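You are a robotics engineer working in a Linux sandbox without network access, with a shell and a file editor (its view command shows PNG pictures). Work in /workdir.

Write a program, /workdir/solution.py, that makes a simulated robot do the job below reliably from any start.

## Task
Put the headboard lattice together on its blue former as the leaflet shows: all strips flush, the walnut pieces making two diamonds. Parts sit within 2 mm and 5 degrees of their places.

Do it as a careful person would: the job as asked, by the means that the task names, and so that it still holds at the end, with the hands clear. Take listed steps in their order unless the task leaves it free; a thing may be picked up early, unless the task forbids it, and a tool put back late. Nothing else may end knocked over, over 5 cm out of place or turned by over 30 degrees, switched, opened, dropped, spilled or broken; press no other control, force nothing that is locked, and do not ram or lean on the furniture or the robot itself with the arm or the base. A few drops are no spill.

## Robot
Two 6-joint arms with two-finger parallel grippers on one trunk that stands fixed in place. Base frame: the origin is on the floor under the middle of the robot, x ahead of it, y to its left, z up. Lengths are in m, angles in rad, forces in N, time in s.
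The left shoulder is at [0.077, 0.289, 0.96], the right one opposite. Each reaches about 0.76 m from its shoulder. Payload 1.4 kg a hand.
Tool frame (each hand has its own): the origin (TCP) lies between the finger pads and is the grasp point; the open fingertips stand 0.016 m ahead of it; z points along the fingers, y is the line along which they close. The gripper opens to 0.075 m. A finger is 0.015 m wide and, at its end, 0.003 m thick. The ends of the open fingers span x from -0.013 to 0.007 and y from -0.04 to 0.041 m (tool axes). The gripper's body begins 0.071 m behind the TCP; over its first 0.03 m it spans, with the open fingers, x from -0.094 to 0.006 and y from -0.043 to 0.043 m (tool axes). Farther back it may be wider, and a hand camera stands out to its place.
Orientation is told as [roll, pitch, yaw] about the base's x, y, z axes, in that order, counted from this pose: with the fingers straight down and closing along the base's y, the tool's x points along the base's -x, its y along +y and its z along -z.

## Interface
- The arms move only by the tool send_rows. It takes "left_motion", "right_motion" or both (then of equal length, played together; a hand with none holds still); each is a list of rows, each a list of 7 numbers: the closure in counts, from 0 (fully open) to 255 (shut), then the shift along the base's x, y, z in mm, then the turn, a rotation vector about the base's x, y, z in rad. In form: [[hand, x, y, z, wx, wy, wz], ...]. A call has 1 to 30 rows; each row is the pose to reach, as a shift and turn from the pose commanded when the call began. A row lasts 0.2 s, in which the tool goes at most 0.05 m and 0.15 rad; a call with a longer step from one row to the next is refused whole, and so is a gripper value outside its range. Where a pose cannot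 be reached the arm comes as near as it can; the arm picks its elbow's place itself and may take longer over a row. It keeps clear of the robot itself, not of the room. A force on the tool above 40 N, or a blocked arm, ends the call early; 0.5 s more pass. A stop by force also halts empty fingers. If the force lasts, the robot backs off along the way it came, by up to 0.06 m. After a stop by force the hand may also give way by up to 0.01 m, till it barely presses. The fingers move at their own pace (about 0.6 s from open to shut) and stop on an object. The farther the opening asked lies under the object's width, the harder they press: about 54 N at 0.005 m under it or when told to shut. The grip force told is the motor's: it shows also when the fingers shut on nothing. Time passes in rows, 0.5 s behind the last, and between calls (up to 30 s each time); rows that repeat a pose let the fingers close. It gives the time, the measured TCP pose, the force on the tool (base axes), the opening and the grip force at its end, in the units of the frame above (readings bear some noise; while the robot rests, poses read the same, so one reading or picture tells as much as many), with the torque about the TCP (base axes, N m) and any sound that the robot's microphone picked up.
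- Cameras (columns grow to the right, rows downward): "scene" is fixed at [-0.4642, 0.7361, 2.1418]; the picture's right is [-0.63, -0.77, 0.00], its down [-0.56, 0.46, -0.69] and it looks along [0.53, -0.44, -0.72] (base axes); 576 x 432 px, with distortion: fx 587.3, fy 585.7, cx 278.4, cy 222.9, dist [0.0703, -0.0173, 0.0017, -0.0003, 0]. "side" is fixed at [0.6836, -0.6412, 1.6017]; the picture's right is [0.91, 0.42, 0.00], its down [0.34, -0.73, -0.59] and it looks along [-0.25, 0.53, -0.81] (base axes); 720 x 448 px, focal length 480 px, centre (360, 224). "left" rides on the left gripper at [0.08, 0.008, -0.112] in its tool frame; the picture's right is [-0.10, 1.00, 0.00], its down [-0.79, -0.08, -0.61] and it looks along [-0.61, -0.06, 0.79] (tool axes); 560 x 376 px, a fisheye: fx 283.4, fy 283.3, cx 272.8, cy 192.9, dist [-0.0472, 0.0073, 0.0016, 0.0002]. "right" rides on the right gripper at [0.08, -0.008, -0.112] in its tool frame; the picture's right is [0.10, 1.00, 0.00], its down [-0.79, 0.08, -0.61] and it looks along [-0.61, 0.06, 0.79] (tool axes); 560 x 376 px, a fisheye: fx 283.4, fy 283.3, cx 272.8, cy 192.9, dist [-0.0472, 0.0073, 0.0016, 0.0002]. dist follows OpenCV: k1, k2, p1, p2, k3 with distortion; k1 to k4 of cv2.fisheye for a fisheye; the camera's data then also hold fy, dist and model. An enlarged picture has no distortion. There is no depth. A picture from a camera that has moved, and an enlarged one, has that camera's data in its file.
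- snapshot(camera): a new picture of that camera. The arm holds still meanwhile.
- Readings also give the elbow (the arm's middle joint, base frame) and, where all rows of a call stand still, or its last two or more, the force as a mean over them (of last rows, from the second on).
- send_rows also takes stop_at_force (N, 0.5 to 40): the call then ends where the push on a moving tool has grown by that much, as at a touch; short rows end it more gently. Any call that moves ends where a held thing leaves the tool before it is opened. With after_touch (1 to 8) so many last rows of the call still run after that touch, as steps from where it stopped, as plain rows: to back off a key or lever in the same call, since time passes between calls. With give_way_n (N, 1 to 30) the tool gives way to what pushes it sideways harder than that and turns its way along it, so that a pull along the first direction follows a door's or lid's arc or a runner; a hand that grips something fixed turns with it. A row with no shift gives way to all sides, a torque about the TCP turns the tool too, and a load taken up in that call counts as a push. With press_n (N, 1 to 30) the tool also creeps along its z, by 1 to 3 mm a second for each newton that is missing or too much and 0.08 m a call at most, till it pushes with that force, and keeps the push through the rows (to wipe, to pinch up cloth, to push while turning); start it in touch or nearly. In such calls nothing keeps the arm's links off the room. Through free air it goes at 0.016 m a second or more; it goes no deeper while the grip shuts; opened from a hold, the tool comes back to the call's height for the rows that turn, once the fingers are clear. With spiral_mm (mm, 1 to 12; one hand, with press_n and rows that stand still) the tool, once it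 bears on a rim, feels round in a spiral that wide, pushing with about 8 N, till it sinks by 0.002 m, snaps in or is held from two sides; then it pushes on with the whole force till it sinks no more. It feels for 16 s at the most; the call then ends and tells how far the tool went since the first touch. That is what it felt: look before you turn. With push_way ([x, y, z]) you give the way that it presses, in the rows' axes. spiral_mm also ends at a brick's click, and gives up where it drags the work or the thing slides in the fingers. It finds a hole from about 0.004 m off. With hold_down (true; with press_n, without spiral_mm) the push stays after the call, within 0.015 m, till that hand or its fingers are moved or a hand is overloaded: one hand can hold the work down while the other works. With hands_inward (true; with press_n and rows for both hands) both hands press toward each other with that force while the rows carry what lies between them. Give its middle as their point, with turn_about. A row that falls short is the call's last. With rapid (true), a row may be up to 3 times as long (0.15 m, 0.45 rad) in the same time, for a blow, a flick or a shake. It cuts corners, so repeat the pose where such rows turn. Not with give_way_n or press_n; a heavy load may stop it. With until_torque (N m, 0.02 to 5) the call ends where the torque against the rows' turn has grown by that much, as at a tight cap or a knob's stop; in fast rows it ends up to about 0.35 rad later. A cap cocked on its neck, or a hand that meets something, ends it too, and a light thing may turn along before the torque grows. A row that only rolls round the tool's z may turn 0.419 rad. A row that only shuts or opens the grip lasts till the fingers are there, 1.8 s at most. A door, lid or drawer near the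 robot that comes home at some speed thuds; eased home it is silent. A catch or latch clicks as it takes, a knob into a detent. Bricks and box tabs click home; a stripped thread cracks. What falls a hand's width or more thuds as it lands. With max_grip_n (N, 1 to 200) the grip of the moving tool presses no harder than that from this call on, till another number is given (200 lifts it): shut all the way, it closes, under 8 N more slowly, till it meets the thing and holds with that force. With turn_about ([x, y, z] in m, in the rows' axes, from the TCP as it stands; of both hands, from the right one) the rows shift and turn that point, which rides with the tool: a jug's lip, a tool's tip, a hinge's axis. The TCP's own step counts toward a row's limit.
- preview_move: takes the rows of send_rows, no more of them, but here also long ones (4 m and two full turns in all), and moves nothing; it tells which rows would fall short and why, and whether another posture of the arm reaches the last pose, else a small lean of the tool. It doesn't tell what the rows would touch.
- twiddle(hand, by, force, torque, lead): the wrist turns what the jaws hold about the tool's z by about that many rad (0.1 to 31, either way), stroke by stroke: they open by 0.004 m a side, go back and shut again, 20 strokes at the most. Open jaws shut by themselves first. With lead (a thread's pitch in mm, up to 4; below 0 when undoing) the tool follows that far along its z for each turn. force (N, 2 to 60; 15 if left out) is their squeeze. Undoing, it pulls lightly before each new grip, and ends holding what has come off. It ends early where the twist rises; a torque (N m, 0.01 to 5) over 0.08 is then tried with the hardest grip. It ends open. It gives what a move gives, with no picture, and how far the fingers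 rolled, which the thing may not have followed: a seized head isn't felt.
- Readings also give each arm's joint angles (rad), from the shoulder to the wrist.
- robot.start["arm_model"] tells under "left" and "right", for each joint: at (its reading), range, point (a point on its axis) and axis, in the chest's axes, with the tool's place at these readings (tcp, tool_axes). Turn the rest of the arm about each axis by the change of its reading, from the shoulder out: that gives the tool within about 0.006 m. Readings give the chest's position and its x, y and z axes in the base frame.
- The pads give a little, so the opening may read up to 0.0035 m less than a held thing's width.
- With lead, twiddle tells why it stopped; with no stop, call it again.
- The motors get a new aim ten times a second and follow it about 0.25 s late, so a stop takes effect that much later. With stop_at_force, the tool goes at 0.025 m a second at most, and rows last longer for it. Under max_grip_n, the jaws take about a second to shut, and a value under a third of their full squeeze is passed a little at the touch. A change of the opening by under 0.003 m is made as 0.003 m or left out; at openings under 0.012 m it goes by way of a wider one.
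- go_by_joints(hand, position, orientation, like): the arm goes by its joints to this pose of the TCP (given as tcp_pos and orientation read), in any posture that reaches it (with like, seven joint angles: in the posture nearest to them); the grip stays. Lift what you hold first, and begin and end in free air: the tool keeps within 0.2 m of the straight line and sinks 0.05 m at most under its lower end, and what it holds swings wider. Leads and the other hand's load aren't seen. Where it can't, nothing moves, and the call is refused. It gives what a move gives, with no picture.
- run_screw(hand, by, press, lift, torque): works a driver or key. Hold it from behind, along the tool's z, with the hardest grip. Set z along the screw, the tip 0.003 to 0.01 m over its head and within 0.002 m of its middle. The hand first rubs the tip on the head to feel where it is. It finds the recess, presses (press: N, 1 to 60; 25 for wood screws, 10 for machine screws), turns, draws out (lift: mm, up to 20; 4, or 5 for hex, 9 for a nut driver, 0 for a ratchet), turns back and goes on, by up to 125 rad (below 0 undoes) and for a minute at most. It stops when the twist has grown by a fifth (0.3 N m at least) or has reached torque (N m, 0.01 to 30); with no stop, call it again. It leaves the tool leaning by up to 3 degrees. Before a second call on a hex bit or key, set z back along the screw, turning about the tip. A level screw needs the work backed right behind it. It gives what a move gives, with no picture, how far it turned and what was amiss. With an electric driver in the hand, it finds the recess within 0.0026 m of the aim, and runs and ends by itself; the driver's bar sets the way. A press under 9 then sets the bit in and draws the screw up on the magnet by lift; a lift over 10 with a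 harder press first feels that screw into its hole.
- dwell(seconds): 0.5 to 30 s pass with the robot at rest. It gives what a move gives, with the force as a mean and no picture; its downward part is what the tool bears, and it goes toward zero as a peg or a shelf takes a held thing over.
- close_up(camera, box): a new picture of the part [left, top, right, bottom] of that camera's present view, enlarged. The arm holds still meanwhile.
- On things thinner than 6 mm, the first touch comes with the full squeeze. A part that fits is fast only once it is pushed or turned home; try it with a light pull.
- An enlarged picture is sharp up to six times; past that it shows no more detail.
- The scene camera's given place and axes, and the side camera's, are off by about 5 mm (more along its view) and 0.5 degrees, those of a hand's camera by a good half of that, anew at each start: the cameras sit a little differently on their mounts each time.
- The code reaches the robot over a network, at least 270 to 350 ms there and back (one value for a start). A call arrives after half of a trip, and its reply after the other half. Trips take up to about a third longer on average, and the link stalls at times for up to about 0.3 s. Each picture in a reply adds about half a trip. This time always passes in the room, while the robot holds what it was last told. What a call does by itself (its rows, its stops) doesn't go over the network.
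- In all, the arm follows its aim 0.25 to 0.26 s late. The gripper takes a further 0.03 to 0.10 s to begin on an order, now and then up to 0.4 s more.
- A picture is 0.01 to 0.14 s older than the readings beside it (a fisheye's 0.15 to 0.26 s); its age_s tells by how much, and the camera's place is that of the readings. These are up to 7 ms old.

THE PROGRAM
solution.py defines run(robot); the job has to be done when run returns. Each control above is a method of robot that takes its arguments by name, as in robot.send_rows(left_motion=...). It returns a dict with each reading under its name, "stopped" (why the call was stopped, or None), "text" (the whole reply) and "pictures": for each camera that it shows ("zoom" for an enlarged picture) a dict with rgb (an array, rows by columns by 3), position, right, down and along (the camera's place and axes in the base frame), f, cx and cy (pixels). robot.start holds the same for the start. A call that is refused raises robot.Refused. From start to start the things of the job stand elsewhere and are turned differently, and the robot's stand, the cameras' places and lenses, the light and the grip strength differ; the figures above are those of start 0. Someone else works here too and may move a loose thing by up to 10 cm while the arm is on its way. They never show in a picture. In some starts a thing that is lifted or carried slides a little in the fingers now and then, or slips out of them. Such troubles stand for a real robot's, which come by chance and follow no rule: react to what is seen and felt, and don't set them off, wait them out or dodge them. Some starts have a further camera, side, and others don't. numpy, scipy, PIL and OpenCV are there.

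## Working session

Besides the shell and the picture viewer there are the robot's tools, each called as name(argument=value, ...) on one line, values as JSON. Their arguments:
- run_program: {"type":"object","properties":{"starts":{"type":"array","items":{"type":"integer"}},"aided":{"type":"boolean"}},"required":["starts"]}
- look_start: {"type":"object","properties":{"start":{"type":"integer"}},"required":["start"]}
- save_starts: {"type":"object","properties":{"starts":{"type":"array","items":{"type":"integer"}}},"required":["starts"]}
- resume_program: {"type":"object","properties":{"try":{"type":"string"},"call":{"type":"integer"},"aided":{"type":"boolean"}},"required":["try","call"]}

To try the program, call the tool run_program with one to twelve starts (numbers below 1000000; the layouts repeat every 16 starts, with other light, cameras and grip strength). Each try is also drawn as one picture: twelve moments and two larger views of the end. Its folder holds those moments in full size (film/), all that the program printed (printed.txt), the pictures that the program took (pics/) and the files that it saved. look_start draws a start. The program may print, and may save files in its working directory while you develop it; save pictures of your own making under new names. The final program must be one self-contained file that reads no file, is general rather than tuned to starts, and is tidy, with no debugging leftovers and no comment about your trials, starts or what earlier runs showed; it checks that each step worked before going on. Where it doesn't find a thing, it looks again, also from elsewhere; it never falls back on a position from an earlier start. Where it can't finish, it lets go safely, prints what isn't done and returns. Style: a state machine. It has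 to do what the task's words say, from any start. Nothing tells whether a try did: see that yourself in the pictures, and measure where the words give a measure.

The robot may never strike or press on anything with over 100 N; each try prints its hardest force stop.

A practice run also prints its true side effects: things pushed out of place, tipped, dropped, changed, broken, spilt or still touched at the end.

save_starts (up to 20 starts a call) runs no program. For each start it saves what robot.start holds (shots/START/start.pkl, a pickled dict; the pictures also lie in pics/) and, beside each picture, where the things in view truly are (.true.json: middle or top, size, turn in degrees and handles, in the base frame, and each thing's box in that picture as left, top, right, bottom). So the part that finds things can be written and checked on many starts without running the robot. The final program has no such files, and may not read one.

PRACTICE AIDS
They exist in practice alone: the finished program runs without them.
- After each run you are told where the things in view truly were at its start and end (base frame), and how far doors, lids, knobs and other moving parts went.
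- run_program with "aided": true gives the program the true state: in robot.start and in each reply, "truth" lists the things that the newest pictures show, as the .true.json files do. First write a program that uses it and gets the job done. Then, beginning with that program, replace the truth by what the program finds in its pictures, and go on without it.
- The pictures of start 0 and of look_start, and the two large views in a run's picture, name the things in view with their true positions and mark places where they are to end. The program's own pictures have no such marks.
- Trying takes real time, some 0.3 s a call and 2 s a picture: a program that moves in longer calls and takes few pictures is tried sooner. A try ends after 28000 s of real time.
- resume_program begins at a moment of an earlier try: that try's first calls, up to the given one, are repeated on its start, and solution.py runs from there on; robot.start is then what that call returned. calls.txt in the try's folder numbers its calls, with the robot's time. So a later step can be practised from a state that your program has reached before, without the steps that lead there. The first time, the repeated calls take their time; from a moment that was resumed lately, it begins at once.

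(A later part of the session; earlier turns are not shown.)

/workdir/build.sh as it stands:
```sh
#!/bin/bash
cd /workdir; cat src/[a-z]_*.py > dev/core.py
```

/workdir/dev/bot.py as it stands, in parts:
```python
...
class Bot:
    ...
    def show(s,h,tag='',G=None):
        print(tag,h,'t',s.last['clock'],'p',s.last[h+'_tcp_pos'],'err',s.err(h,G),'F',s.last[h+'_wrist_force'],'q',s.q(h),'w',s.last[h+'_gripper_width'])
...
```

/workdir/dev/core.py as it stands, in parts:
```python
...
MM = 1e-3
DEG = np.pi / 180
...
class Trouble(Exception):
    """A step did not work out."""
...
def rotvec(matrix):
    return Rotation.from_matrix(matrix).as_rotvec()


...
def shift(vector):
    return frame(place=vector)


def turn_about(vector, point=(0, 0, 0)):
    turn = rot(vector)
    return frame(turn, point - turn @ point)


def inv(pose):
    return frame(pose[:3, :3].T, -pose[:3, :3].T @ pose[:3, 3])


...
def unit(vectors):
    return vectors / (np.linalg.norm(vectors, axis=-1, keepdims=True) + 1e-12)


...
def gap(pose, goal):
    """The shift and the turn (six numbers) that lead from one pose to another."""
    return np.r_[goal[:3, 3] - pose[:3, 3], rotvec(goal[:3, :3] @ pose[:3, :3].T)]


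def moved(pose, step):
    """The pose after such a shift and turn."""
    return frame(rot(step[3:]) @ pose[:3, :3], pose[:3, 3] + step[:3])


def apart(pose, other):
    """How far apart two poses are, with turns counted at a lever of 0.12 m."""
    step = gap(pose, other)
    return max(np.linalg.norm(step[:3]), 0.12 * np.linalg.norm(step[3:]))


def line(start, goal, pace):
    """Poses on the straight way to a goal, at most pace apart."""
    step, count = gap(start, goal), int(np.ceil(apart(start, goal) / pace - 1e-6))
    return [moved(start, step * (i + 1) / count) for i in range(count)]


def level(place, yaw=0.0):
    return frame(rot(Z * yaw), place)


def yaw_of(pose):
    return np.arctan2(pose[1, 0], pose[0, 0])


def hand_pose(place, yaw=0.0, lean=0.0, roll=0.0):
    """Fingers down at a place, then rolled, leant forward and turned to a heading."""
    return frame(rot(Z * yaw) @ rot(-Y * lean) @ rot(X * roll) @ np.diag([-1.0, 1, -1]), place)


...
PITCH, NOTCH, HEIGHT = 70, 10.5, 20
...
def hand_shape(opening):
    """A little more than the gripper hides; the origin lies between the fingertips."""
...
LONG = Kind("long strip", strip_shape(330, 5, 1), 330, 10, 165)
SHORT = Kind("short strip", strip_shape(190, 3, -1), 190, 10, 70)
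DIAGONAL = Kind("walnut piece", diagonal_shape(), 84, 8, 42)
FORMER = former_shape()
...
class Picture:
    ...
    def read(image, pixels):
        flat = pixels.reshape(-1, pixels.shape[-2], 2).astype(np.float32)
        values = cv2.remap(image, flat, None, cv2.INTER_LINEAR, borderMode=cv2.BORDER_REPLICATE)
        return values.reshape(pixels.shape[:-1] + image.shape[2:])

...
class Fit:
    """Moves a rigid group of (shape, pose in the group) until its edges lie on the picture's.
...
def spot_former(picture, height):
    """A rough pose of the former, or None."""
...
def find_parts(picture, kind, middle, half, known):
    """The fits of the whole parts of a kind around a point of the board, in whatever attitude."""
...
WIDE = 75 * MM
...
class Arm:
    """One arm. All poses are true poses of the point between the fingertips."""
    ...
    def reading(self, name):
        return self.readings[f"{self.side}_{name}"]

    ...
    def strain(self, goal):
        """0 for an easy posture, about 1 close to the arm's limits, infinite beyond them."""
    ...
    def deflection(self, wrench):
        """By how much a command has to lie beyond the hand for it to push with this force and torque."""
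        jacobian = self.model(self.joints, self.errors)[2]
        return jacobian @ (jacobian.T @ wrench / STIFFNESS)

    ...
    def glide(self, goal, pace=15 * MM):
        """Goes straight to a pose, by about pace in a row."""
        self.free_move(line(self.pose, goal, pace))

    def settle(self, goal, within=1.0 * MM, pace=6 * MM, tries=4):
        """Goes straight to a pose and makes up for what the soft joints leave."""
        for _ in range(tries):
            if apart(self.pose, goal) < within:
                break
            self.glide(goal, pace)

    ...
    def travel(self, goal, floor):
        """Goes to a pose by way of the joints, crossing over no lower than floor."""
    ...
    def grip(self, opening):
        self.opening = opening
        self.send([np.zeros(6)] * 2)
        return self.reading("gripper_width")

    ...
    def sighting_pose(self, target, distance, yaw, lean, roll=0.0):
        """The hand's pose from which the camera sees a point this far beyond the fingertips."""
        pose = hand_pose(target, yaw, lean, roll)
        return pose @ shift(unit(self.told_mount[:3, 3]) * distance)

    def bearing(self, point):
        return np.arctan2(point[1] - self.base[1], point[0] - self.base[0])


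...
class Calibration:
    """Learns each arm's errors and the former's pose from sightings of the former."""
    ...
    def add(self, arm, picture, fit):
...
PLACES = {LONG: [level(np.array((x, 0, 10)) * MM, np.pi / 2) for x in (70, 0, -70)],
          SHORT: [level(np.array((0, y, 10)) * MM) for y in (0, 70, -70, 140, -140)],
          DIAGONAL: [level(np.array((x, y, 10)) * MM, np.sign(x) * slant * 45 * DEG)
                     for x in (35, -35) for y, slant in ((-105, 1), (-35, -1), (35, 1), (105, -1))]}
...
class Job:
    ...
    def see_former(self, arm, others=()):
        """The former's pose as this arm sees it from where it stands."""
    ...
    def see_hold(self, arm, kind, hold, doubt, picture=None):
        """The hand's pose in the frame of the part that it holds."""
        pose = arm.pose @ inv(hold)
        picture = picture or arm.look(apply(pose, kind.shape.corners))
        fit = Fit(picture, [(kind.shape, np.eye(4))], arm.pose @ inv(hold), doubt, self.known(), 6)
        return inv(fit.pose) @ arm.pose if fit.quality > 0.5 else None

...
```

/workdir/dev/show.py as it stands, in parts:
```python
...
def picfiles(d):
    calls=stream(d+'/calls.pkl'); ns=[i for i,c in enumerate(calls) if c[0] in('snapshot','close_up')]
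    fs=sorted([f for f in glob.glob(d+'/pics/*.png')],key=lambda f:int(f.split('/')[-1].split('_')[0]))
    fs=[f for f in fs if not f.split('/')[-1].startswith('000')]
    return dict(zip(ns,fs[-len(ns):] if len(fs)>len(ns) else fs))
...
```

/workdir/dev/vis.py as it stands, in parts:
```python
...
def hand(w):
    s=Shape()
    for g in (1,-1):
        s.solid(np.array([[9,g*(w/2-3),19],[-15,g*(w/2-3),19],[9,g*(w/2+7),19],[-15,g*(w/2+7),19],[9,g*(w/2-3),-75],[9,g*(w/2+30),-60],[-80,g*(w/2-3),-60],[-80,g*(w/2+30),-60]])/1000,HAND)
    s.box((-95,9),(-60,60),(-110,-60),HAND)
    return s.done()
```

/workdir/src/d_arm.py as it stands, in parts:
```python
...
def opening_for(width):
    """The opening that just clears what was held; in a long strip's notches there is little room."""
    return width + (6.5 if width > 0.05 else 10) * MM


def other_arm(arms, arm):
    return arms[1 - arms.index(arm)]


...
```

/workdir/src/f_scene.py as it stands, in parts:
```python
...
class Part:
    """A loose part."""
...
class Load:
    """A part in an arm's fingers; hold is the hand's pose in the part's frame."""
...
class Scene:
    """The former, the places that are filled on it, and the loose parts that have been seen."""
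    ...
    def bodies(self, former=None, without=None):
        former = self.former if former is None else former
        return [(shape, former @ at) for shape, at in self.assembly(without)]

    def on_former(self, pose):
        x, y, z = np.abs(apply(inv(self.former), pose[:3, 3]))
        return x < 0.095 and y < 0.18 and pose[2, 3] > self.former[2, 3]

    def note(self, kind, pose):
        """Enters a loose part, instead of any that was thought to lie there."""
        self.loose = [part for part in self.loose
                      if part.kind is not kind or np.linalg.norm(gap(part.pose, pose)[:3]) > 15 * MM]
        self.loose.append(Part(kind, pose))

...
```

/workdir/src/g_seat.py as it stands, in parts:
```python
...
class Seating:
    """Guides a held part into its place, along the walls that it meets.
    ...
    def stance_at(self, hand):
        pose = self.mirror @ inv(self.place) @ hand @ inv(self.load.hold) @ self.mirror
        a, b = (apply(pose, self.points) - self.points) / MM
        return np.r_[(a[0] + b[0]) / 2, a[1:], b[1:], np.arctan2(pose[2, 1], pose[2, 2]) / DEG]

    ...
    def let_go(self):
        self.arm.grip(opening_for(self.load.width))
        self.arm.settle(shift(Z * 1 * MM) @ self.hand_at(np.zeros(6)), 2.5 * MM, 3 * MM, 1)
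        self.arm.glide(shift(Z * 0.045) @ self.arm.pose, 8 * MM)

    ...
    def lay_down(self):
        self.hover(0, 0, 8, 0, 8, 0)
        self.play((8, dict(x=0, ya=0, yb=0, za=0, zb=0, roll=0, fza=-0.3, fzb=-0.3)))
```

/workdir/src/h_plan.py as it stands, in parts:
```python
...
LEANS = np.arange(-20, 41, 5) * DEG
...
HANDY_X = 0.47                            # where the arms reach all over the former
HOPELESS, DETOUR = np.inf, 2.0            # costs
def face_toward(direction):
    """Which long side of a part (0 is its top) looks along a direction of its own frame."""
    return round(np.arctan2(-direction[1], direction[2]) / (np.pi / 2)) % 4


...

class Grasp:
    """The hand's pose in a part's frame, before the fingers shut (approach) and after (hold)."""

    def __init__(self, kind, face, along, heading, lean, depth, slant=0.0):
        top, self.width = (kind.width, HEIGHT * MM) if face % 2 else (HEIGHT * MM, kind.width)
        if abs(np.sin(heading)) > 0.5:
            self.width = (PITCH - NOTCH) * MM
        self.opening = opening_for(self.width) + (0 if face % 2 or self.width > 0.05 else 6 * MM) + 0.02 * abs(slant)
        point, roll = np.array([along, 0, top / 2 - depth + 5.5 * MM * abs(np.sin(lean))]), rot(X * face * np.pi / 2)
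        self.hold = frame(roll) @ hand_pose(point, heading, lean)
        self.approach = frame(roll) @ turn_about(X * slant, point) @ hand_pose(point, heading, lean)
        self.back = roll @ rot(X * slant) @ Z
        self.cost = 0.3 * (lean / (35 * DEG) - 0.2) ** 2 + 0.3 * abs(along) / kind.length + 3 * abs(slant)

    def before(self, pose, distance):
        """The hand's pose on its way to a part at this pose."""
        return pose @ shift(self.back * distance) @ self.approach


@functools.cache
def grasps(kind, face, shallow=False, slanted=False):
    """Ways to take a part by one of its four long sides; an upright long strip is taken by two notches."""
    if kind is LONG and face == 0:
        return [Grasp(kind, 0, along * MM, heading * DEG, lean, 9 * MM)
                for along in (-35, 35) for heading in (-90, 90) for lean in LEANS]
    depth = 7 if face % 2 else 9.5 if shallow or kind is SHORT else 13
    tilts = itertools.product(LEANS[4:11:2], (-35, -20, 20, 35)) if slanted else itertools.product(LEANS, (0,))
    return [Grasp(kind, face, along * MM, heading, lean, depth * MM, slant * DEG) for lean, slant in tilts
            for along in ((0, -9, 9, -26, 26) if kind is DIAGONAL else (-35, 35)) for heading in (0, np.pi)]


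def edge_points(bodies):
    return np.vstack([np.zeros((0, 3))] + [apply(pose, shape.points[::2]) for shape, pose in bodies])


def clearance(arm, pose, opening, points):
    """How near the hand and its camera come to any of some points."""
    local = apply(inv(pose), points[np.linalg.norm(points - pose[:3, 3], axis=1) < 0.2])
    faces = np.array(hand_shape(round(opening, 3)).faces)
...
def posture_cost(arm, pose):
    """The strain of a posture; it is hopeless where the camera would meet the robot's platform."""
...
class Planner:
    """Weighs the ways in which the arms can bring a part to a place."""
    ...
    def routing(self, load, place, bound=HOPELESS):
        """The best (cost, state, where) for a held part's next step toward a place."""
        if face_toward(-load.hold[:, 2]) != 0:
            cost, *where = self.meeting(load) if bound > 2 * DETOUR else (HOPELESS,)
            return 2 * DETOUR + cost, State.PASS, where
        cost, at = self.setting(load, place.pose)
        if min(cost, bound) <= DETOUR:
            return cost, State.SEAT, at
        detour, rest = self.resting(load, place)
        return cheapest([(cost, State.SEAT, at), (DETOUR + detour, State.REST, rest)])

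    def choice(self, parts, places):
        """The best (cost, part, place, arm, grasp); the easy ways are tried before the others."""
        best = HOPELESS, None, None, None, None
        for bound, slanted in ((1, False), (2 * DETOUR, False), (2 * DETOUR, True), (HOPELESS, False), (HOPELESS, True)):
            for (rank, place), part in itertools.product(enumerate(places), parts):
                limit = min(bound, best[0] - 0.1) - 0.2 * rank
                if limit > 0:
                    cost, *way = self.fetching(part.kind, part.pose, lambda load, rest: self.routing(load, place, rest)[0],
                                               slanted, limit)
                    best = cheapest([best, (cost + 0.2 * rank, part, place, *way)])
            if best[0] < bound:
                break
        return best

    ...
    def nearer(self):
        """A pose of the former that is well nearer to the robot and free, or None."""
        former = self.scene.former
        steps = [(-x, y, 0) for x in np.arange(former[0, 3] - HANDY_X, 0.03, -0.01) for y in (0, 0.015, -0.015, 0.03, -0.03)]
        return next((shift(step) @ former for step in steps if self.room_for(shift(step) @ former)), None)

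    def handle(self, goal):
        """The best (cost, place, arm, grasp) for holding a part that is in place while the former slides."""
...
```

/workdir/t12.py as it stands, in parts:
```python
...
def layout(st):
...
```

```bash
cd /workdir; cat > src/i_job.py <<'E'


# ---------------------------------------------------------------- the job

PLATE_HEIGHT = 0.763                      # a first guess; the pictures settle it
FORMER_DOUBT = (0.03, 0.03, 0.03, 0.1, 0.1, 0.1)
FLUSH = 1.3                               # mm
# Points of the board to look at, from the former's middle: in front, on the left and on the right, then farther out.
VIEWS = ((-0.17, 0.03), (-0.05, 0.28), (-0.05, -0.29), (0, 0), (0.06, -0.33), (-0.16, -0.33), (-0.16, -0.15),
         (-0.16, 0.3), (0.05, 0.36), (-0.05, -0.47), (-0.05, 0.47))


class State(enum.Enum):
    CALIBRATE = "learn the arms' errors from the former"
    CHOOSE = "choose the next part and place"
    SURVEY = "look for loose parts"
    PICK = "pick a part up"
    ROUTE = "decide where the held part goes"
    PASS = "hand it over, to turn it upright"
    REST = "lay it on the lattice, to take it anew"
    SEAT = "guide it into its place"
    CHECK = "see whether it sits flush"
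    PRESS = "press it down"
    SLIDE = "slide the former"
    INSPECT = "look the whole lattice over"
    RECOVER = "get clear after a trouble"
    FINISH = "let go, clear the hands and report"
    END = "end"


class Job:
    """The state machine: each state is a method that returns the next state."""

    def __init__(self, robot):
        readings = dict(robot.start)
        self.robot = robot
        self.left, self.right = self.arms = [Arm(robot, readings, side) for side in ("left", "right")]
        self.scene = Scene(level((0.5, 0, PLATE_HEIGHT)))
        self.calibrated = self.inspected = False
        self.arm, self.place = self.right, PLACES[0]                       # what is being worked with and on
        self.part = self.grasp = self.load = self.where = self.lost = None
        self.shunned, self.tries = [], collections.Counter()

    def run(self, state=State.CALIBRATE):
        while state is not State.END:
            try:
                state = getattr(self, state.name.lower())()
            except (Trouble, self.robot.Refused) as trouble:
                print(f"Could not {state.value}: {trouble}")
                self.tries[len(self.scene.filled)] += 1
                state = State.RECOVER if self.tries[len(self.scene.filled)] <= 10 else State.FINISH

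    # ---- helpers

    @property
    def clear_height(self):
        return self.scene.former[2, 3] + CARRYING_HEIGHT + 10 * MM

    def planner(self):
        return Planner(self.arms, self.scene, self.shunned)

    def park(self, arm):
        goal = hand_pose(arm.base * (1, 1, 0) + (0.2, arm.sign * 0.17, PLATE_HEIGHT + 0.19), arm.sign * 30 * DEG)
        if np.linalg.norm(gap(arm.pose, goal)[:3]) > 0.04:
            arm.travel(goal, self.clear_height)

    def use(self, arm):
        self.park(other_arm(self.arms, arm))
        self.arm = arm
        return arm

    def look_at(self, point, distance):
        """A picture from above a point, by the arm on its side."""
        arm = self.use(self.arm if abs(point[1]) < 0.08 else self.left if point[1] > 0 else self.right)
        poses = (arm.sighting_pose(point + unit(arm.base - point) * (1, 1, 0) * back, distance,
                                   arm.bearing(point) / 2, lean * DEG)
                 for back in (-0.04, 0, 0.05, 0.1, 0.15) for lean in range(0, 35, 5))
        pose = next((pose for pose in poses if posture_cost(arm, pose) < 0.6), None)
        if pose is None:
            raise Trouble("there is no posture to look from")
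        arm.opening = WIDE
        arm.travel(pose, self.clear_height)
        return arm.look()

    def take(self, arm, kind, grasp, locate, others=()):
        """Comes down on a part, whose pose locate() tells from a fresh look, and shuts the fingers on it."""
        arm.settle(grasp.before(locate(), 0.02), 2 * MM, tries=2)
        pose = locate()
        goal = pose @ grasp.approach
        arm.glide(goal, 5 * MM)
        if gap(goal, arm.pose)[:3] @ pose[:3, :3] @ grasp.back > 4.5 * MM:
            arm.grip(grasp.width + 5 * MM)
        arm.settle(goal, 1.2 * MM, tries=3)
        if apart(arm.pose, goal) > 4 * MM:
            raise Trouble(f"the fingers do not get down beside the {kind.name}")
        miss = inv(goal) @ arm.pose
        arm.grip(0)
        load = Load(arm, kind, grasp.hold @ shift(miss[:3, 3] * (1, 0, 1)) @ turn_about(Y * rotvec(miss[:3, :3])), grasp.width)
        load.check()
        return load

    def locator(self, arm, part, others=()):
        """A function that finds a loose part anew from where the arm stands."""
        def locate():
            pose = self.scene.see_part(arm, part.kind, part.pose, others)
            if pose is None:
                raise Trouble(f"the {part.kind.name} is not where it was")
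            part.pose = pose
            return pose
        return locate

    # ---- states

    def calibrate(self):
        calibration = None
        for arm in (self.right, self.left):
            picture, fit = self.find_former(self.use(arm))
            calibration = calibration or Calibration(self.arms, level((*fit.pose[:2, 3], PLATE_HEIGHT), yaw_of(fit.pose)))
            calibration.add(arm, picture, fit)
            for turn, lean, roll, distance in ((45, 0, 0, 0.2), (50, 20, -20, 0.15), (0, 0, 15, 0.22), (0, 25, 0, 0.15),
                                               (-55, 0, 0, 0.2), (-30, 15, 20, 0.17)):
                target = calibration.former[:3, 3]
                poses = (arm.sighting_pose(target + unit(arm.base - target) * (1, 1, 0) * back, distance,
                                           arm.bearing(target) + arm.sign * turn * DEG,
                                           (lean + more) * DEG, arm.sign * roll * DEG)
                         for back, more in ((0, 0), (0.03, 5), (0.06, 10), (0.1, 10), (0.14, 15)))
                pose = next((pose for pose in poses if arm.strain(pose) < 0.7), None)
                if pose is not None:
                    arm.travel(pose, self.clear_height)
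                    picture = arm.look()
                    fit = Fit(picture, [(FORMER, np.eye(4))], calibration.former, FORMER_DOUBT, radius=30)
                    if fit.quality > 0.5 and fit.count > 60:
                        calibration.add(arm, picture, fit)
        self.scene, self.calibrated = Scene(calibration.former), True
        return State.CHOOSE

    def find_former(self, arm):
        for x, y, yaw in ((0.38, 0.1, -10), (0.36, -0.08, -20), (0.36, 0.25, 0), (0.25, 0.1, -10)):
            place = (x, arm.sign * y, PLATE_HEIGHT + 0.22)
            arm.travel(hand_pose(place, arm.sign * yaw * DEG, 12 * DEG), self.clear_height)
            picture = arm.look()
            guess = spot_former(picture, PLATE_HEIGHT)
            if guess is not None:
                fit = Fit(picture, [(FORMER, np.eye(4))], guess, FORMER_DOUBT, radius=45)
                if fit.quality > 0.5 and fit.count > 60:
                    return picture, fit
        raise Trouble("the former is not to be seen")

    def choose(self):
        scene, empty = self.scene, self.scene.empty()
        if not empty:
            if not self.inspected:
                return State.INSPECT
            self.where = scene.home
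            return State.SLIDE if apart(scene.former, scene.home) > 0.03 else State.FINISH
        places = [place for place in empty if place.step == empty[0].step]
        parts = [part for part in scene.loose if part.kind is places[0].kind]
        if not parts or self.lost is not None:
            return State.SURVEY
        planner = self.planner()
        self.where = planner.nearer() if scene.filled and self.tries[State.SLIDE] < 5 else None
        if self.where is not None and places[0].kind is not LONG:
            return State.SLIDE
        cost, self.part, self.place, self.arm, self.grasp = planner.choice(
            [part for part in parts if scene.on_former(part.pose)] or parts, places)
        if self.where is not None and cost > 1:
            return State.SLIDE
        if cost == HOPELESS:
            scene.loose = [part for part in scene.loose if part not in parts]
            raise Trouble(f"no {places[0].kind.name} can be brought to its place")
        return State.PICK

    def survey(self):
        scene = self.scene
        wanted = collections.Counter(place.kind for place in scene.empty())
        points = [scene.home[:3, 3] + (x, y, -PLATE) for x, y in VIEWS]
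        if self.lost is not None:
            points.insert(0, np.r_[self.lost[:2, 3], points[0][2]])
        for count, point in enumerate(points):
            found = collections.Counter(part.kind for part in scene.loose)
            if not wanted - found:
                break
            picture = self.look_at(point, 0.17)
            for kind in wanted - found:
                for fit in find_parts(picture, kind, point, 0.3, scene.bodies()):
                    scene.note(kind, fit.pose)
        self.lost = None
        if not any(part.kind is scene.empty()[0].kind for part in scene.loose):
            raise Trouble(f"no loose {scene.empty()[0].kind.name} is to be seen")
        return State.CHOOSE

    def pick(self):
        arm, part, grasp = self.use(self.arm), self.part, self.grasp
        self.scene.loose.remove(part)
        self.lost, arm.opening = part.pose, grasp.opening
        self.shunned.append(part.pose @ grasp.approach)
        arm.travel(grasp.before(part.pose, 0.035), self.clear_height)
        self.load = self.take(arm, part.kind, grasp, self.locator(arm, part))
        arm.glide(shift(Z * 0.04) @ arm.pose, 8 * MM)
        self.load.check()
        self.shunned.pop()
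        self.lost = None
        return State.ROUTE

    def route(self):
        load = self.load
        if load.kind is DIAGONAL and face_toward(-load.hold[:, 2]) == 2:
            load.hold = turn_about(X * np.pi) @ load.hold
        self.scene.see_hold(load.arm.look(), load)
        cost, state, self.where = self.planner().routing(load, self.place)
        if cost == HOPELESS:
            raise Trouble(f"there is no way on with the {load.kind.name}")
        return state

    def pass_(self):
        load, (pose, grasp) = self.load, self.where
        giver, taker = load.arm, other_arm(self.arms, load.arm)
        giver.travel(pose @ load.hold, pose[2, 3] - 0.02)
        load.check()
        taker.opening = grasp.opening
        taker.travel(grasp.before(load.pose, 0.04), pose[2, 3])
        others = [(hand_shape(load.width), giver.pose)]
        self.load = self.take(taker, load.kind, grasp, self.locator(taker, Part(load.kind, load.pose), others))
        giver.grip(load.width + 16 * MM)
        giver.glide(giver.pose @ shift(-Z * 0.04), 8 * MM)
        self.use(taker)
        self.load.check()
        return State.ROUTE

    def rest(self):
        seating = Seating(self.scene, self.load, self.where)
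        seating.lay_down()
        seating.let_go()
        self.scene.note(self.load.kind, seating.place)
        self.load = None
        return State.CHOOSE

    def seat(self):
        load, at = self.load, self.scene.former @ self.where
        inward = inv(at)[:3, :3] @ (load.arm.base - at[:3, 3])
        signs = np.where((load.hold[0, 3] if load.kind is LONG else inward[0], inward[1]) > np.zeros(2), 1, -1)
        seating = Seating(self.scene, load, self.where, signs)
        {LONG: seating.long_strip, SHORT: seating.short_strip, DIAGONAL: seating.diagonal}[load.kind]()
        seating.let_go()
        self.load = None
        return State.CHECK

    def check(self):
        scene, place = self.scene, self.place
        self.arm.grip(WIDE)
        picture = self.arm.look()
        former = scene.see_former(picture, [(place.kind.shape, scene.former @ place.pose)])
        heights = scene.see_place(picture, former, place)
        if heights is None or heights.max() > FLUSH:
            self.lost = former @ place.pose
            raise Trouble(f"{place.name} is not flush")
        scene.filled.append(place)
        self.inspected = False
        return State.CHOOSE

    def slide(self):
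        scene, goal = self.scene, self.where
        self.tries[State.SLIDE] += 1
        cost, *choice = self.planner().handle(goal)
        if cost == HOPELESS:
            raise Trouble("there is nothing to hold it by")
        place, arm, grasp = choice
        self.use(arm).opening = opening_for(grasp.width)
        arm.travel(grasp.before(scene.former @ place.pose, 0.035), self.clear_height)
        load = self.take(arm, place.kind, grasp, lambda: scene.see_former(arm.look()) @ place.pose)
        start = arm.pose
        drag(arm, goal @ inv(scene.former) @ start, scene.former[:3, 3] - start[:3, 3])
        scene.former = level((*(arm.pose @ inv(start) @ scene.former)[:2, 3], scene.former[2, 3]), yaw_of(scene.former))
        rest = arm.pose
        arm.grip(opening_for(load.width))
        arm.settle(rest, 2.5 * MM, 3 * MM, 2)
        arm.glide(shift(Z * 0.045) @ arm.pose, 8 * MM)
        scene.see_former(arm.look())
        self.inspected = False
        return State.CHOOSE

    def inspect(self):
        self.inspected = True
        return State.CHOOSE

    def recover(self):
        if self.load and not self.load.held:
            self.lost, self.load = self.load.pose, None
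        for arm in self.arms:
            if not (self.load and self.load.arm is arm) and arm.opening == 0:
                arm.grip(opening_for(arm.reading("gripper_width")))
            if arm.pose[2, 3] < self.clear_height - 0.02:
                arm.glide(shift(Z * 0.04) @ arm.pose, 6 * MM)
        return State.ROUTE if self.load else State.CHOOSE if self.calibrated else State.CALIBRATE

    def finish(self):
        for arm in self.arms:
            self.park(arm)
        for place in self.scene.empty():
            print(f"Not done: {place.name}")
        return State.END


def run(robot):
    Job(robot).run()
E
sed -i 's/    PASS = "hand it over/    HAND_OVER = "hand it over/; s/def pass_(self)/def hand_over(self)/' src/i_job.py; sed -i 's/State\.PASS/State.HAND_OVER/' src/h_plan.py
cat >> src/g_seat.py <<'E'


def drag(arm, goal, lever):
    """Slides what the hand holds over the board, with as much force as that takes; lever leads to its middle."""
    start = last = arm.pose
    step = gap(start, goal)
    length, way, force = np.linalg.norm(step[:3]), unit(step[:3]), 3.0

    def go(distance, force, down):
        nonlocal last
        push = way * force
        wrench = np.r_[push - Z * down, np.cross(lever * (1, 1, 0), push)]
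        command = moved(moved(start, step * distance / length), arm.deflection(wrench))
        arm.play([last, *line(last, command, 4 * MM), command, command])
        last = command
        return gap(start, arm.pose)[:3] @ way

    done = 0.0
    for _ in range(40):
        if done > length - 6 * MM or force > 25:
            break
        before, done = done, go(min(done + 10 * MM, length), force, 2)
        force += 1.5 if done - before < 4 * MM else -1 if done - before > 15 * MM else 0
    go(done - 3 * MM, 0, 0)
E
cat > dev/tap.py <<'E'
"""dev only: logs calls, fits and prints"""
import sys,pickle,time,copy,os,traceback,glob
os.environ['OMP_NUM_THREADS']='1'
import numpy as np, cv2, core
from core import MM,DEG,inv,gap
cv2.setNumThreads(1)
np.set_printoptions(precision=1,suppress=True,linewidth=200)
OUT=None
def say(*a):
    global OUT
    if OUT is None: OUT=open('out.txt','w',buffering=1)
    print(*a,file=OUT)
class Tap:
    def __init__(s,robot):
        s.r=robot; s.start=robot.start; s.Refused=robot.Refused; s.f=open('calls.pkl','wb'); s.dump('start',{},robot.start); s.truth=robot.start.get('truth')
    def dump(s,name,kw,r):
        r=dict(r); r['n']=N[0]
        if name!='start' and r.get('pictures'): r['pictures']={c:{k:v for k,v in p.items() if k!='rgb'} for c,p in r['pictures'].items()}
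        pickle.dump((name,kw,r),s.f); s.f.flush()
    def __getattr__(s,name):
        fn=getattr(s.r,name)
        def call(**kw):
            r=fn(**kw); N[0]+=1; s.dump(name,kw,r); CLOCK[0]=r.get('clock',CLOCK[0])
            if r.get('truth'): s.truth=r['truth']
            if r.get('stopped'): say('#%d'%N[0],'STOP',r['stopped'])
            for k in r:
                if 'out of reach' in k: say('#%d'%N[0],'REACH',r[k])
            return r
        return call
N=[0]; CLOCK=[0]; VERBOSE=[False]
NAME={id(core.FORMER):'former',id(core.LONG.shape):'long',id(core.SHORT.shape):'short',id(core.DIAGONAL.shape):'diag'}
LAST=[None]
_init=core.Fit.__init__
def init(self,picture,group,guess,doubt,others=(),radius=12):
    t=time.process_time(); _init(self,picture,group,guess,doubt,others,radius)
    d=core.gap(guess,self.pose); R=guess[:3,:3]; name=NAME.get(id(group[0][0]),'?'); LAST.append(self); del LAST[:-4]
    if VERBOSE[0]: say('#%d'%N[0],'fit',name,'q %.2f n %d'%(self.quality,self.count),'at',self.pose[:3,3]*1000,'d',R.T@d[:3]*1000,np.degrees(R.T@d[3:]),'%.2fs'%(time.process_time()-t))
    if self.count:
        with open('fits.pkl','ab') as f: pickle.dump(dict(n=N[0],name=name,q=self.quality,uv=self.pixels.astype(np.float32),good=self.good.astype(np.float32),seen=self.seen,pose=self.pose,cam=picture.pose,hand=picture.hand[1]),f)
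core.Fit.__init__=init
def guard(fn):
    def run(robot):
        try: fn(Tap(robot))
        except Halt: pass
        except BaseException: say(traceback.format_exc()); raise
    return run
class Halt(BaseException): pass
def objects():
    o={k:getattr(core,k) for k in ('LONG','SHORT','DIAGONAL','FORMER')}
    o.update({k+'.shape':getattr(core,k).shape for k in ('LONG','SHORT','DIAGONAL')}); o.update({'P%d'%i:p for i,p in enumerate(core.PLACES)}); return o
def save(job,state):
    ids={id(v):k for k,v in objects().items()}
    class P(pickle.Pickler):
        def persistent_id(self,o): return 'robot' if isinstance(o,Tap) else ids.get(id(o))
    for a in job.arms: a.readings.pop('pictures',None)
    os.makedirs('st',exist_ok=True)
    with open('st/%d_%s.pkl'%(N[0],state),'wb') as f: P(f).dump(job.__dict__)
def load(robot,run,n,state='*'):
    path=sorted(glob.glob('/workdir/runs/%s/st/%d_%s.pkl'%(run,n,state)),key=os.path.getmtime)[0]; o=objects()
    class U(pickle.Unpickler):
        def persistent_load(self,k): return robot if k=='robot' else o[k]
    job=core.Job.__new__(core.Job); job.__dict__.update(U(open(path,'rb')).load()); N[0]=n
    return job,core.State[path.split('/')[-1].split('_',1)[1][:-4].upper()]
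def wrap(owner,name,fn):
    old=getattr(owner,name); setattr(owner,name,lambda *a,**k: fn(old,*a,**k))
def P3(p): return '[%.0f %.0f %.0f y%.0f up%.1f]'%(*p[:3,3]*1000,np.degrees(core.yaw_of(p)),p[2,2])
def six(A,B):
    D=inv(A)@B; return ' '.join('%.1f'%v for v in D[:3,3]*1000)+' | '+' '.join('%.1f'%v for v in np.degrees(core.rotvec(D[:3,:3])))
def find(old,picture,kind,*a):
    v=VERBOSE[0]; VERBOSE[0]=False; t=time.process_time(); r=old(picture,kind,*a); VERBOSE[0]=v
    say('#%d'%N[0],' found',kind.name,'%.1fs'%(time.process_time()-t),*[P3(f.pose)+'%.2f'%f.quality for f in r]); return r
wrap(core,'find_parts',find)
HALT=[lambda job,name,err: False]
def state(name):
    def fn(old,job):
        save(job,name); t=time.process_time()
        if HALT[0](job,name,None): raise Halt
        if name not in('choose','route'): say('#%d'%N[0],name.upper(),job.arm.side,'t%.0f'%CLOCK[0],*([job.place.name[4:-17]] if name in('seat','rest') else []))
        try: r=old(job)
        except (core.Trouble,job.robot.Refused) as e:
            say('#%d'%N[0],'TROUBLE in',name,':',e)
            if HALT[0](job,name,e): save(job,'recover'); raise Halt
            raise
        if name=='choose' and r.name=='PICK':
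            g=job.grasp.approach; say('#%d'%N[0],'CHOOSE %.1fs'%(time.process_time()-t),job.part.kind.name,P3(job.part.pose),'along %.0f dir'%(g[0,3]*1000),np.round(g[:3,2]*10)/10)
        if name in('calibrate','slide'): say('  former',P3(job.scene.former))
        return r
    wrap(core.Job,name,fn)
for s in core.State:
    if s.name!='END': state(s.name.lower())
def fm(v): return 'x%5.1f A%5.1f %5.1f B%5.1f %5.1f r%5.1f'%tuple(v[:6])
def play(old,s,*m):
    try: old(s,*m)
    finally:
        a=s.arm; R=(s.place@s.mirror)[:3,:3]
        say('#%-4d play '%N[0],fm(s.stance_at(a.pose)),' f %4.1f %4.1f %4.1f'%tuple(R.T@np.array(a.readings.get(a.side+'_mean force',(0,0,0)))))
wrap(core.Seating,'play',play)
def look(old,s):
    p,h=s.place,s.load.hold; old(s)
    say('#%-4d look '%N[0],fm(s.stance_at(s.arm.pose)),' q %.2f %.2f'%(LAST[-3].quality,LAST[-2].quality),'dF',gap(p,s.place)[:3]/MM,'dH',six(h,s.load.hold))
wrap(core.Seating,'look',look)
def see_place(old,sc,pic,F,place):
    r=old(sc,pic,F,place); say('#%-4d place'%N[0],place.name[4:-17],r,'q %.2f %.2f'%(LAST[-2].quality,LAST[-1].quality)); return r
wrap(core.Scene,'see_place',see_place)
def see_part(old,sc,arm,kind,pose,*a):
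    r=old(sc,arm,kind,pose,*a); say('#%-4d part  q %.2f'%(N[0],LAST[-1].quality),six(pose,LAST[-1].pose),'' if r is not None else 'REJECTED'); return r
wrap(core.Scene,'see_part',see_part)
def take(old,job,arm,kind,grasp,*a):
    l=old(job,arm,kind,grasp,*a); say('#%-4d took  w %.1f'%(N[0],arm.reading('gripper_width')*1000),six(grasp.hold,l.hold)); return l
wrap(core.Job,'take',take)
E
python - <<'E'
p='/workdir/dev/show.py'; s=open(p).read()
s=s.replace("ns=[i for i,c in enumerate(calls) if","ns=[c[2].get('n',i) for i,c in enumerate(calls) if")
open(p,'w').write(s)
E
./build.sh; cat > solution.py <<'E'
import sys; sys.path.insert(0,'/workdir/dev')
from tap import *
@guard
def run(robot):
    HALT[0]=lambda job,name,err: err is not None
    core.Job(robot).run()
E
cat > t13.py <<'E'
import sys,time; sys.path.insert(0,'dev')
from t12 import layout
from core import *
for st in map(int,sys.argv[1:]):
    arms,F,loose=layout(st); sc=Scene(F)
    for k,p in loose: sc.loose.append(Part(k,p))
    out=[]; t0=time.time()
    while sc.empty():
        e=sc.empty(); places=[p for p in e if p.step==e[0].step]; parts=[p for p in sc.loose if p.kind is e[0].kind]
        pl=Planner(arms,sc,[]); goal=pl.nearer() if sc.filled else None
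        if goal is None or e[0].kind is LONG: cost,part,place,arm,g=pl.choice(parts,places)
        if goal is not None and (e[0].kind is not LONG or cost>1):
            h=pl.handle(goal); out.append('pull%.2f,%.2f(%.1f)'%(*goal[:2,3],h[0])); sc.former=goal; continue
        if cost==np.inf: out.append('FAIL %s'%[p.pose[:3,3] for p in parts]); break
        s=pl.routing(Load(arm,part.kind,g.hold,g.width),place)[1].name[0]
        out.append('%s%s%s%.1f'%(arm.side[0],'' if s=='S' else s,'/' if not np.allclose(g.hold,g.approach) else '',cost)); sc.loose.remove(part); sc.filled.append(place)
    if apart(sc.former,sc.home)>.03: out.append('back(%.1f)'%Planner(arms,sc,[]).handle(sc.home)[0])
    print(st,'%.2f,%.2f'%tuple(F[:2,3]),'%.0fs'%(time.time()-t0),*out,flush=True)
E
export OMP_NUM_THREADS=1; (python t13.py 0 1 2 3 4 5 6 7 > /tmp/a.txt 2>&1 &  python t13.py 8 9 10 11 12 13 14 15 >/tmp/b.txt 2>&1; wait); cat /tmp/a.txt /tmp/b.txt
```

```text
0 0.56,0.00 20s l0.4 l0.3 r1.1 l0.2 pull0.51,0.03(0.2) pull0.47,0.03(0.1) l0.1 l0.1 l0.1 l0.3 r0.0 r0.0 r0.4 rR2.1 r0.1 r0.4 rR2.3 rR2.5 back(0.4)
1 0.61,0.00 1s l0.6 l0.4 FAIL [array([0.48, 0.  , 0.75])]
2 0.46,-0.10 9s r0.1 r0.1 r0.1 r0.1 l0.1 l0.3 l2.1 lR2.1 r0.0 r0.0 r0.0 r0.0 r0.0 r0.2 rR2.2 rH4.2
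3 0.51,-0.05 7s r0.2 r0.1 r0.0 pull0.47,-0.05(0.4) l0.1 l0.1 l0.3 l0.4 lR2.2 r0.0 r0.0 r0.0 r0.0 r0.1 r0.1 r0.1 rR2.2 back(0.4)
4 0.61,-0.10 8s r0.4 r0.3 r1.5 pull0.54,-0.10(0.4) l0.4 l0.5 l0.8 lR2.3 lR2.3 r0.0 r0.0 r0.1 pull0.47,-0.10(0.2) r0.0 r0.1 r0.0 r/2.0 rR/4.1 back(0.4)
5 0.51,-0.15 4s r0.2 r0.1 r0.0 pull0.47,-0.15(0.4) r0.1 l0.2 r0.4 l0.2 lR2.1 r0.0 r0.0 r0.0 r0.0 r0.0 r0.0 r0.5 r0.8 back(0.4)
6 0.56,0.05 15s l0.3 l0.1 l0.1 pull0.47,0.05(0.4) l0.1 l0.1 l0.1 l0.1 l0.2 r0.0 r0.1 r0.5 rR2.1 r0.0 r0.5 rR2.2 rR/3.2 back(0.4)
7 0.51,0.00 9s l0.3 l0.1 l0.1 pull0.47,0.00(0.4) l0.1 l0.1 l0.1 l0.1 l0.6 r0.0 r0.0 r0.3 r0.6 r0.1 r0.4 r0.7 rR/3.2 back(0.4)
8 0.56,0.00 14s l0.4 l0.3 r1.1 pull0.53,0.00(0.4) l0.1 pull0.47,0.00(0.1) l0.1 l0.1 l0.1 l0.6 r0.0 r0.0 r0.3 r0.6 r0.1 r0.4 r1.9 rH4.2 back(0.4)
9 0.56,-0.10 13s r0.3 r0.1 r0.1 pull0.53,-0.10(0.4) r0.2 pull0.47,-0.09(0.1) l0.1 l0.3 l1.2 lR2.1 r0.0 r0.0 r0.0 r0.0 r0.0 r/1.2 rH4.2 rR/4.7 back(0.4)
10 0.46,-0.05 12s r0.1 r0.0 r0.1 l0.1 l0.1 l0.3 l0.1 lR2.1 r0.0 r0.0 r0.0 r0.1 r0.0 r0.1 rR2.3 rR3.7
11 0.61,-0.05 1s r0.5 r0.3 FAIL [array([ 0.48, -0.05,  0.75])]
12 0.61,0.05 1s l0.5 l0.3 FAIL [array([0.48, 0.05, 0.75])]
13 0.56,-0.10 17s r0.3 r0.1 r0.1 pull0.47,-0.10(0.4) l0.3 l0.1 l0.3 lR2.1 lR2.1 r0.0 r0.0 r0.0 r0.0 r0.3 r1.5 rH4.2 rH/6.0 back(0.4)
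14 0.56,-0.10 7s r0.3 r0.1 r0.1 pull0.47,-0.10(0.4) l0.3 l0.1 l0.3 lR2.1 lR2.1 r0.0 r0.0 r0.0 r0.0 r0.0 r0.1 r0.0 rR2.6 back(0.4)
15 0.51,-0.10 8s r0.1 r0.0 r0.0 pull0.47,-0.10(0.4) l0.3 l0.1 l0.3 lR2.1 lR2.1 r0.0 r0.0 r0.0 r0.0 r0.0 r0.1 r0.2 rR3.2 back(0.4)
```

```bash
cd /workdir; python - <<'E'
p='src/h_plan.py'; s=open(p).read()
a=s.index('class Grasp:'); b=s.index('def edge_points')
s=s[:a]+'''class Grasp:
    """The hand's pose in a part's frame, before the fingers shut (approach) and after (hold).

    A skewed hand reaches farther; as its fingers shut, they tip a standing part or swing a lying one into line.
    """

    def __init__(self, kind, face, along, heading, lean, depth, skew=0.0):
        lying, across = face % 2, abs(np.sin(heading)) > 0.5
        top, self.width = (kind.width, HEIGHT * MM) if lying else (HEIGHT * MM, (PITCH - NOTCH) * MM if across else kind.width)
        self.opening = opening_for(self.width)
        if lying:
            self.opening = self.opening / np.cos(skew) + 20 * MM * abs(np.tan(skew))
        elif not across:
            self.opening += 6 * MM + 20 * MM * abs(skew)
        point = np.array([along, 0, top / 2 - depth + 5.5 * MM * abs(np.sin(lean))])
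        roll, turn = turn_about(X * face * np.pi / 2), turn_about((Z if lying else X) * skew, point)
        self.hold, self.approach = roll @ hand_pose(point, heading, lean), roll @ turn @ hand_pose(point, heading, lean)
        self.back = (roll @ turn)[:3, 2]
        self.cost = 0.3 * (lean / (35 * DEG) - 0.2) ** 2 + 0.3 * abs(along) / kind.length + 3 * abs(skew)

    def before(self, pose, distance):
        """The hand's pose on its way to a part at this pose."""
        return pose @ shift(self.back * distance) @ self.approach


@functools.cache
def grasps(kind, face, shallow=False, skewed=False):
    """Ways to take a part by one of its four long sides; an upright long strip is taken by two notches."""
    if kind is LONG and face == 0:
        return [Grasp(kind, 0, along * MM, heading * DEG, lean, 9 * MM)
                for along in (-35, 35) for heading in (-90, 90) for lean in LEANS]
    depth, skews = (7, (30, 50)) if face % 2 else (9.5 if shallow or kind is SHORT else 13, (20, 35))
    tilts = itertools.product(LEANS[4::2], np.outer((1, -1), skews).ravel()) if skewed else itertools.product(LEANS, (0,))
    return [Grasp(kind, face, along * MM, heading, lean, depth * MM, skew * DEG) for lean, skew in tilts
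            for along in ((0, -9, 9, -26, 26) if kind is DIAGONAL else (-35, 35)) for heading in (0, np.pi)]


'''+s[b:]
s=s.replace('slanted','skewed')
s=s.replace('''            for (rank, place), part in itertools.product(enumerate(places), parts):
                limit = min(bound, best[0] - 0.1) - 0.2 * rank
''','''            for (rank, place), part in itertools.product(enumerate(places), parts):
                handicap = 0.2 * rank + 20 * (farthest - part.pose[0, 3]) * (part.kind is LONG)
                limit = min(bound, best[0] - 0.1) - handicap
''').replace("(cost + 0.2 * rank, part","(cost + handicap, part").replace('''        best = HOPELESS, None, None, None, None
''','''        best, farthest = (HOPELESS, None, None, None, None), max(part.pose[0, 3] for part in parts)
''')
s=s.replace("np.arange(former[0, 3] - HANDY_X, 0.03, -0.01)","np.arange(former[0, 3] - HANDY_X, 0.047, -0.01)")
open(p,'w').write(s)
E
./build.sh; export OMP_NUM_THREADS=1; (python t13.py 0 1 2 4 6 7 > /tmp/a.txt 2>&1 &  python t13.py 8 9 11 12 13 15 >/tmp/b.txt 2>&1; wait); cat /tmp/a.txt /tmp/b.txt
```

```text
0 0.56,0.00 16s l0.4 l0.3 r1.1 l0.2 pull0.51,0.03(0.2) l0.1 l0.2 l0.1 l0.4 r0.0 r0.1 r0.6 rR2.2 r0.1 r0.5 rR2.5 rR2.8 back(0.4)
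1 0.61,0.00 1s l0.6 l0.4 FAIL [array([0.4 , 0.  , 0.75])]
2 0.46,-0.10 9s r0.1 r0.1 r0.1 r0.1 l0.1 l0.3 l2.1 lR2.1 r0.0 r0.0 r0.0 r0.0 r0.0 r0.2 rR2.2 rH4.2
4 0.61,-0.10 9s r0.4 r0.3 pull0.54,-0.10(0.4) r0.2 l0.4 l0.5 l0.8 lR2.3 lR2.3 r0.0 r0.0 r0.1 pull0.47,-0.10(0.2) r0.0 r0.1 r0.0 r/1.8 rR/4.3 back(0.4)
6 0.56,0.05 16s l0.3 l0.1 l0.1 pull0.47,0.05(0.4) l0.1 l0.1 l0.1 l0.1 l0.2 r0.0 r0.1 r0.5 rR2.1 r0.0 r0.5 rR2.2 rR/3.2 back(0.4)
7 0.51,0.00 14s l0.3 l0.1 l0.1 l0.1 l0.1 l0.3 l0.1 l1.9 r0.0 r0.0 r0.4 rR2.2 r0.1 r0.4 rR2.9 rR/3.6
8 0.56,0.00 14s l0.4 l0.3 r1.1 l0.2 pull0.47,0.00(0.2) l0.1 l0.1 l0.1 l0.6 r0.0 r0.0 r0.3 r0.6 r0.1 r0.4 r1.9 rH4.2 back(0.4)
9 0.56,-0.10 16s r0.3 r0.1 r0.1 r0.2 pull0.47,-0.09(0.1) l0.1 l0.3 l1.2 lR2.1 r0.0 r0.0 r0.0 r0.0 r0.0 r/1.2 r/3.2 rH4.2 back(0.4)
11 0.61,-0.05 7s r0.5 r0.3 pull0.54,-0.05(0.4) r0.3 pull0.47,-0.05(0.4) l0.1 l0.1 l0.3 l0.4 lR2.2 r0.0 r0.0 r0.0 r0.0 r0.1 r0.1 r0.1 rR2.7 back(0.4)
12 0.61,0.05 1s l0.5 l0.3 FAIL [array([0.4 , 0.05, 0.75])]
13 0.56,-0.10 15s r0.3 r0.1 r0.1 pull0.47,-0.10(0.4) l0.3 l0.1 l0.3 lR2.1 lR2.1 r0.0 r0.0 r0.0 r0.0 r0.3 r1.5 rH4.2 rH/7.4 back(0.4)
15 0.51,-0.10 7s r0.1 r0.0 r0.0 r0.2 l0.1 l0.3 lR2.2 lR2.2 r0.0 r0.0 r0.0 r0.0 r0.0 r0.1 r0.2 rR3.4
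```

run_program(starts=[10,0])

```text
start 10: the program crashed; ended at 0 s after 0 calls; force stops 0; side effects: none; picture: runs/020_start10/film.png
truly, at the start (base frame, m): long lattice strip middle [0.25, -0.05, 0.749], turned -90.0 degrees; long lattice strip middle [0.291, -0.05, 0.749], turned -90.0 degrees; long lattice strip middle [0.332, -0.05, 0.749], turned -90.0 degrees; short lattice strip middle [0.4, 0.166, 0.749], turned -90.0 degrees; short lattice strip middle [0.4, 0.206, 0.749], turned -90.0 degrees; short lattice strip middle [0.4, 0.246, 0.749], turned -90.0 degrees; short lattice strip middle [0.332, 0.289, 0.749], turned 97.0 degrees; short lattice strip middle [0.4, 0.326, 0.749], turned -90.0 degrees; walnut diagonal middle [0.302, -0.392, 0.749], turned 97.0 degrees; walnut diagonal middle [0.48, -0.424, 0.74], turned -7.0 degrees; walnut diagonal middle [0.238, -0.348, 0.749], turned 173.0 degrees; walnut diagonal middle [0.345, -0.358, 0.749], turned 72.0 degrees; walnut diagonal middle [0.268, -0.279, 0.749], turned -86.0 degrees; walnut diagonal middle [0.51, -0.285, 0.749], turned -86.0 degrees; walnut diagonal middle [0.387, -0.339, 0.749], turned -102.0 degrees; walnut diagonal middle [0.444, -0.252, 0.749], turned -177.0 degrees
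truly, at the end (base frame, m): long lattice strip middle [0.25, -0.05, 0.749], turned -90.0 degrees; long lattice strip middle [0.291, -0.05, 0.749], turned -90.0 degrees; long lattice strip middle [0.332, -0.05, 0.749], turned -90.0 degrees; short lattice strip middle [0.4, 0.166, 0.749], turned -90.0 degrees; short lattice strip middle [0.4, 0.206, 0.749], turned -90.0 degrees; short lattice strip middle [0.4, 0.246, 0.749], turned -90.0 degrees; short lattice strip middle [0.332, 0.289, 0.749], turned 97.0 degrees; short lattice strip middle [0.4, 0.326, 0.749], turned -90.0 degrees; walnut diagonal middle [0.302, -0.392, 0.749], turned 97.0 degrees; walnut diagonal middle [0.48, -0.424, 0.74], turned -7.0 degrees; walnut diagonal middle [0.238, -0.348, 0.749], turned 173.0 degrees; walnut diagonal middle [0.345, -0.358, 0.749], turned 72.0 degrees; walnut diagonal middle [0.268, -0.279, 0.749], turned -86.0 degrees; walnut diagonal middle [0.51, -0.285, 0.749], turned -86.0 degrees; walnut diagonal middle [0.387, -0.339, 0.749], turned -102.0 degrees; walnut diagonal middle [0.444, -0.252, 0.749], turned -177.0 degrees
Traceback (most recent call last):
  File "solution.py", line 2, in <module>
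    from tap import *
  File "/workdir/dev/tap.py", line 90, in <module>
    if s.name!='END': state(s.name.lower())
                      ~~~~~^^^^^^^^^^^^^^^^
  File "/workdir/dev/tap.py", line 88, in state
    wrap(core.Job,name,fn)
    ~~~~^^^^^^^^^^^^^^^^^^
  File "/workdir/dev/tap.py", line 65, in wrap
    old=getattr(owner,name); setattr(owner,name,lambda *a,**k: fn(old,*a,**k))
AttributeError: type object 'Job' has no attribute 'press'. Did you mean: 'rest'?

start 0: the program crashed; ended at 0 s after 0 calls; force stops 0; side effects: none; picture: runs/020_start0/film.png
truly, at the start (base frame, m): long lattice strip middle [0.35, 0.0, 0.749], turned -90.0 degrees; long lattice strip middle [0.391, 0.0, 0.749], turned -90.0 degrees; long lattice strip middle [0.432, 0.0, 0.749], turned -90.0 degrees; short lattice strip middle [0.5, 0.216, 0.749], turned -90.0 degrees; short lattice strip middle [0.483, 0.254, 0.749], turned 93.0 degrees; short lattice strip middle [0.5, 0.296, 0.749], turned -90.0 degrees; short lattice strip middle [0.574, 0.329, 0.749], turned -88.0 degrees; short lattice strip middle [0.5, 0.376, 0.749], turned -90.0 degrees; walnut diagonal middle [0.352, -0.237, 0.749], turned -43.0 degrees; walnut diagonal middle [0.659, -0.347, 0.749], turned 143.0 degrees; walnut diagonal middle [0.428, -0.313, 0.749], turned 177.0 degrees; walnut diagonal middle [0.34, -0.346, 0.749], turned 122.0 degrees; walnut diagonal middle [0.411, -0.225, 0.749], turned -87.0 degrees; walnut diagonal middle [0.61, -0.243, 0.749], turned 6.0 degrees; walnut diagonal middle [0.56, -0.296, 0.749], turned 0.0 degrees; walnut diagonal middle [0.56, -0.336, 0.749], turned 0.0 degrees
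truly, at the end (base frame, m): long lattice strip middle [0.35, 0.0, 0.749], turned -90.0 degrees; long lattice strip middle [0.391, 0.0, 0.749], turned -90.0 degrees; long lattice strip middle [0.432, 0.0, 0.749], turned -90.0 degrees; short lattice strip middle [0.5, 0.216, 0.749], turned -90.0 degrees; short lattice strip middle [0.483, 0.254, 0.749], turned 93.0 degrees; short lattice strip middle [0.5, 0.296, 0.749], turned -90.0 degrees; short lattice strip middle [0.574, 0.329, 0.749], turned -88.0 degrees; short lattice strip middle [0.5, 0.376, 0.749], turned -90.0 degrees; walnut diagonal middle [0.352, -0.237, 0.749], turned -43.0 degrees; walnut diagonal middle [0.659, -0.347, 0.749], turned 143.0 degrees; walnut diagonal middle [0.428, -0.313, 0.749], turned 177.0 degrees; walnut diagonal middle [0.34, -0.346, 0.749], turned 122.0 degrees; walnut diagonal middle [0.411, -0.225, 0.749], turned -87.0 degrees; walnut diagonal middle [0.61, -0.243, 0.749], turned 6.0 degrees; walnut diagonal middle [0.56, -0.296, 0.749], turned 0.0 degrees; walnut diagonal middle [0.56, -0.336, 0.749], turned 0.0 degrees
Traceback (most recent call last):
  File "solution.py", line 2, in <module>
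    from tap import *
  File "/workdir/dev/tap.py", line 90, in <module>
    if s.name!='END': state(s.name.lower())
                      ~~~~~^^^^^^^^^^^^^^^^
  File "/workdir/dev/tap.py", line 88, in state
    wrap(core.Job,name,fn)
    ~~~~^^^^^^^^^^^^^^^^^^
  File "/workdir/dev/tap.py", line 65, in wrap
    old=getattr(owner,name); setattr(owner,name,lambda *a,**k: fn(old,*a,**k))
AttributeError: type object 'Job' has no attribute 'press'. Did you mean: 'rest'?
```

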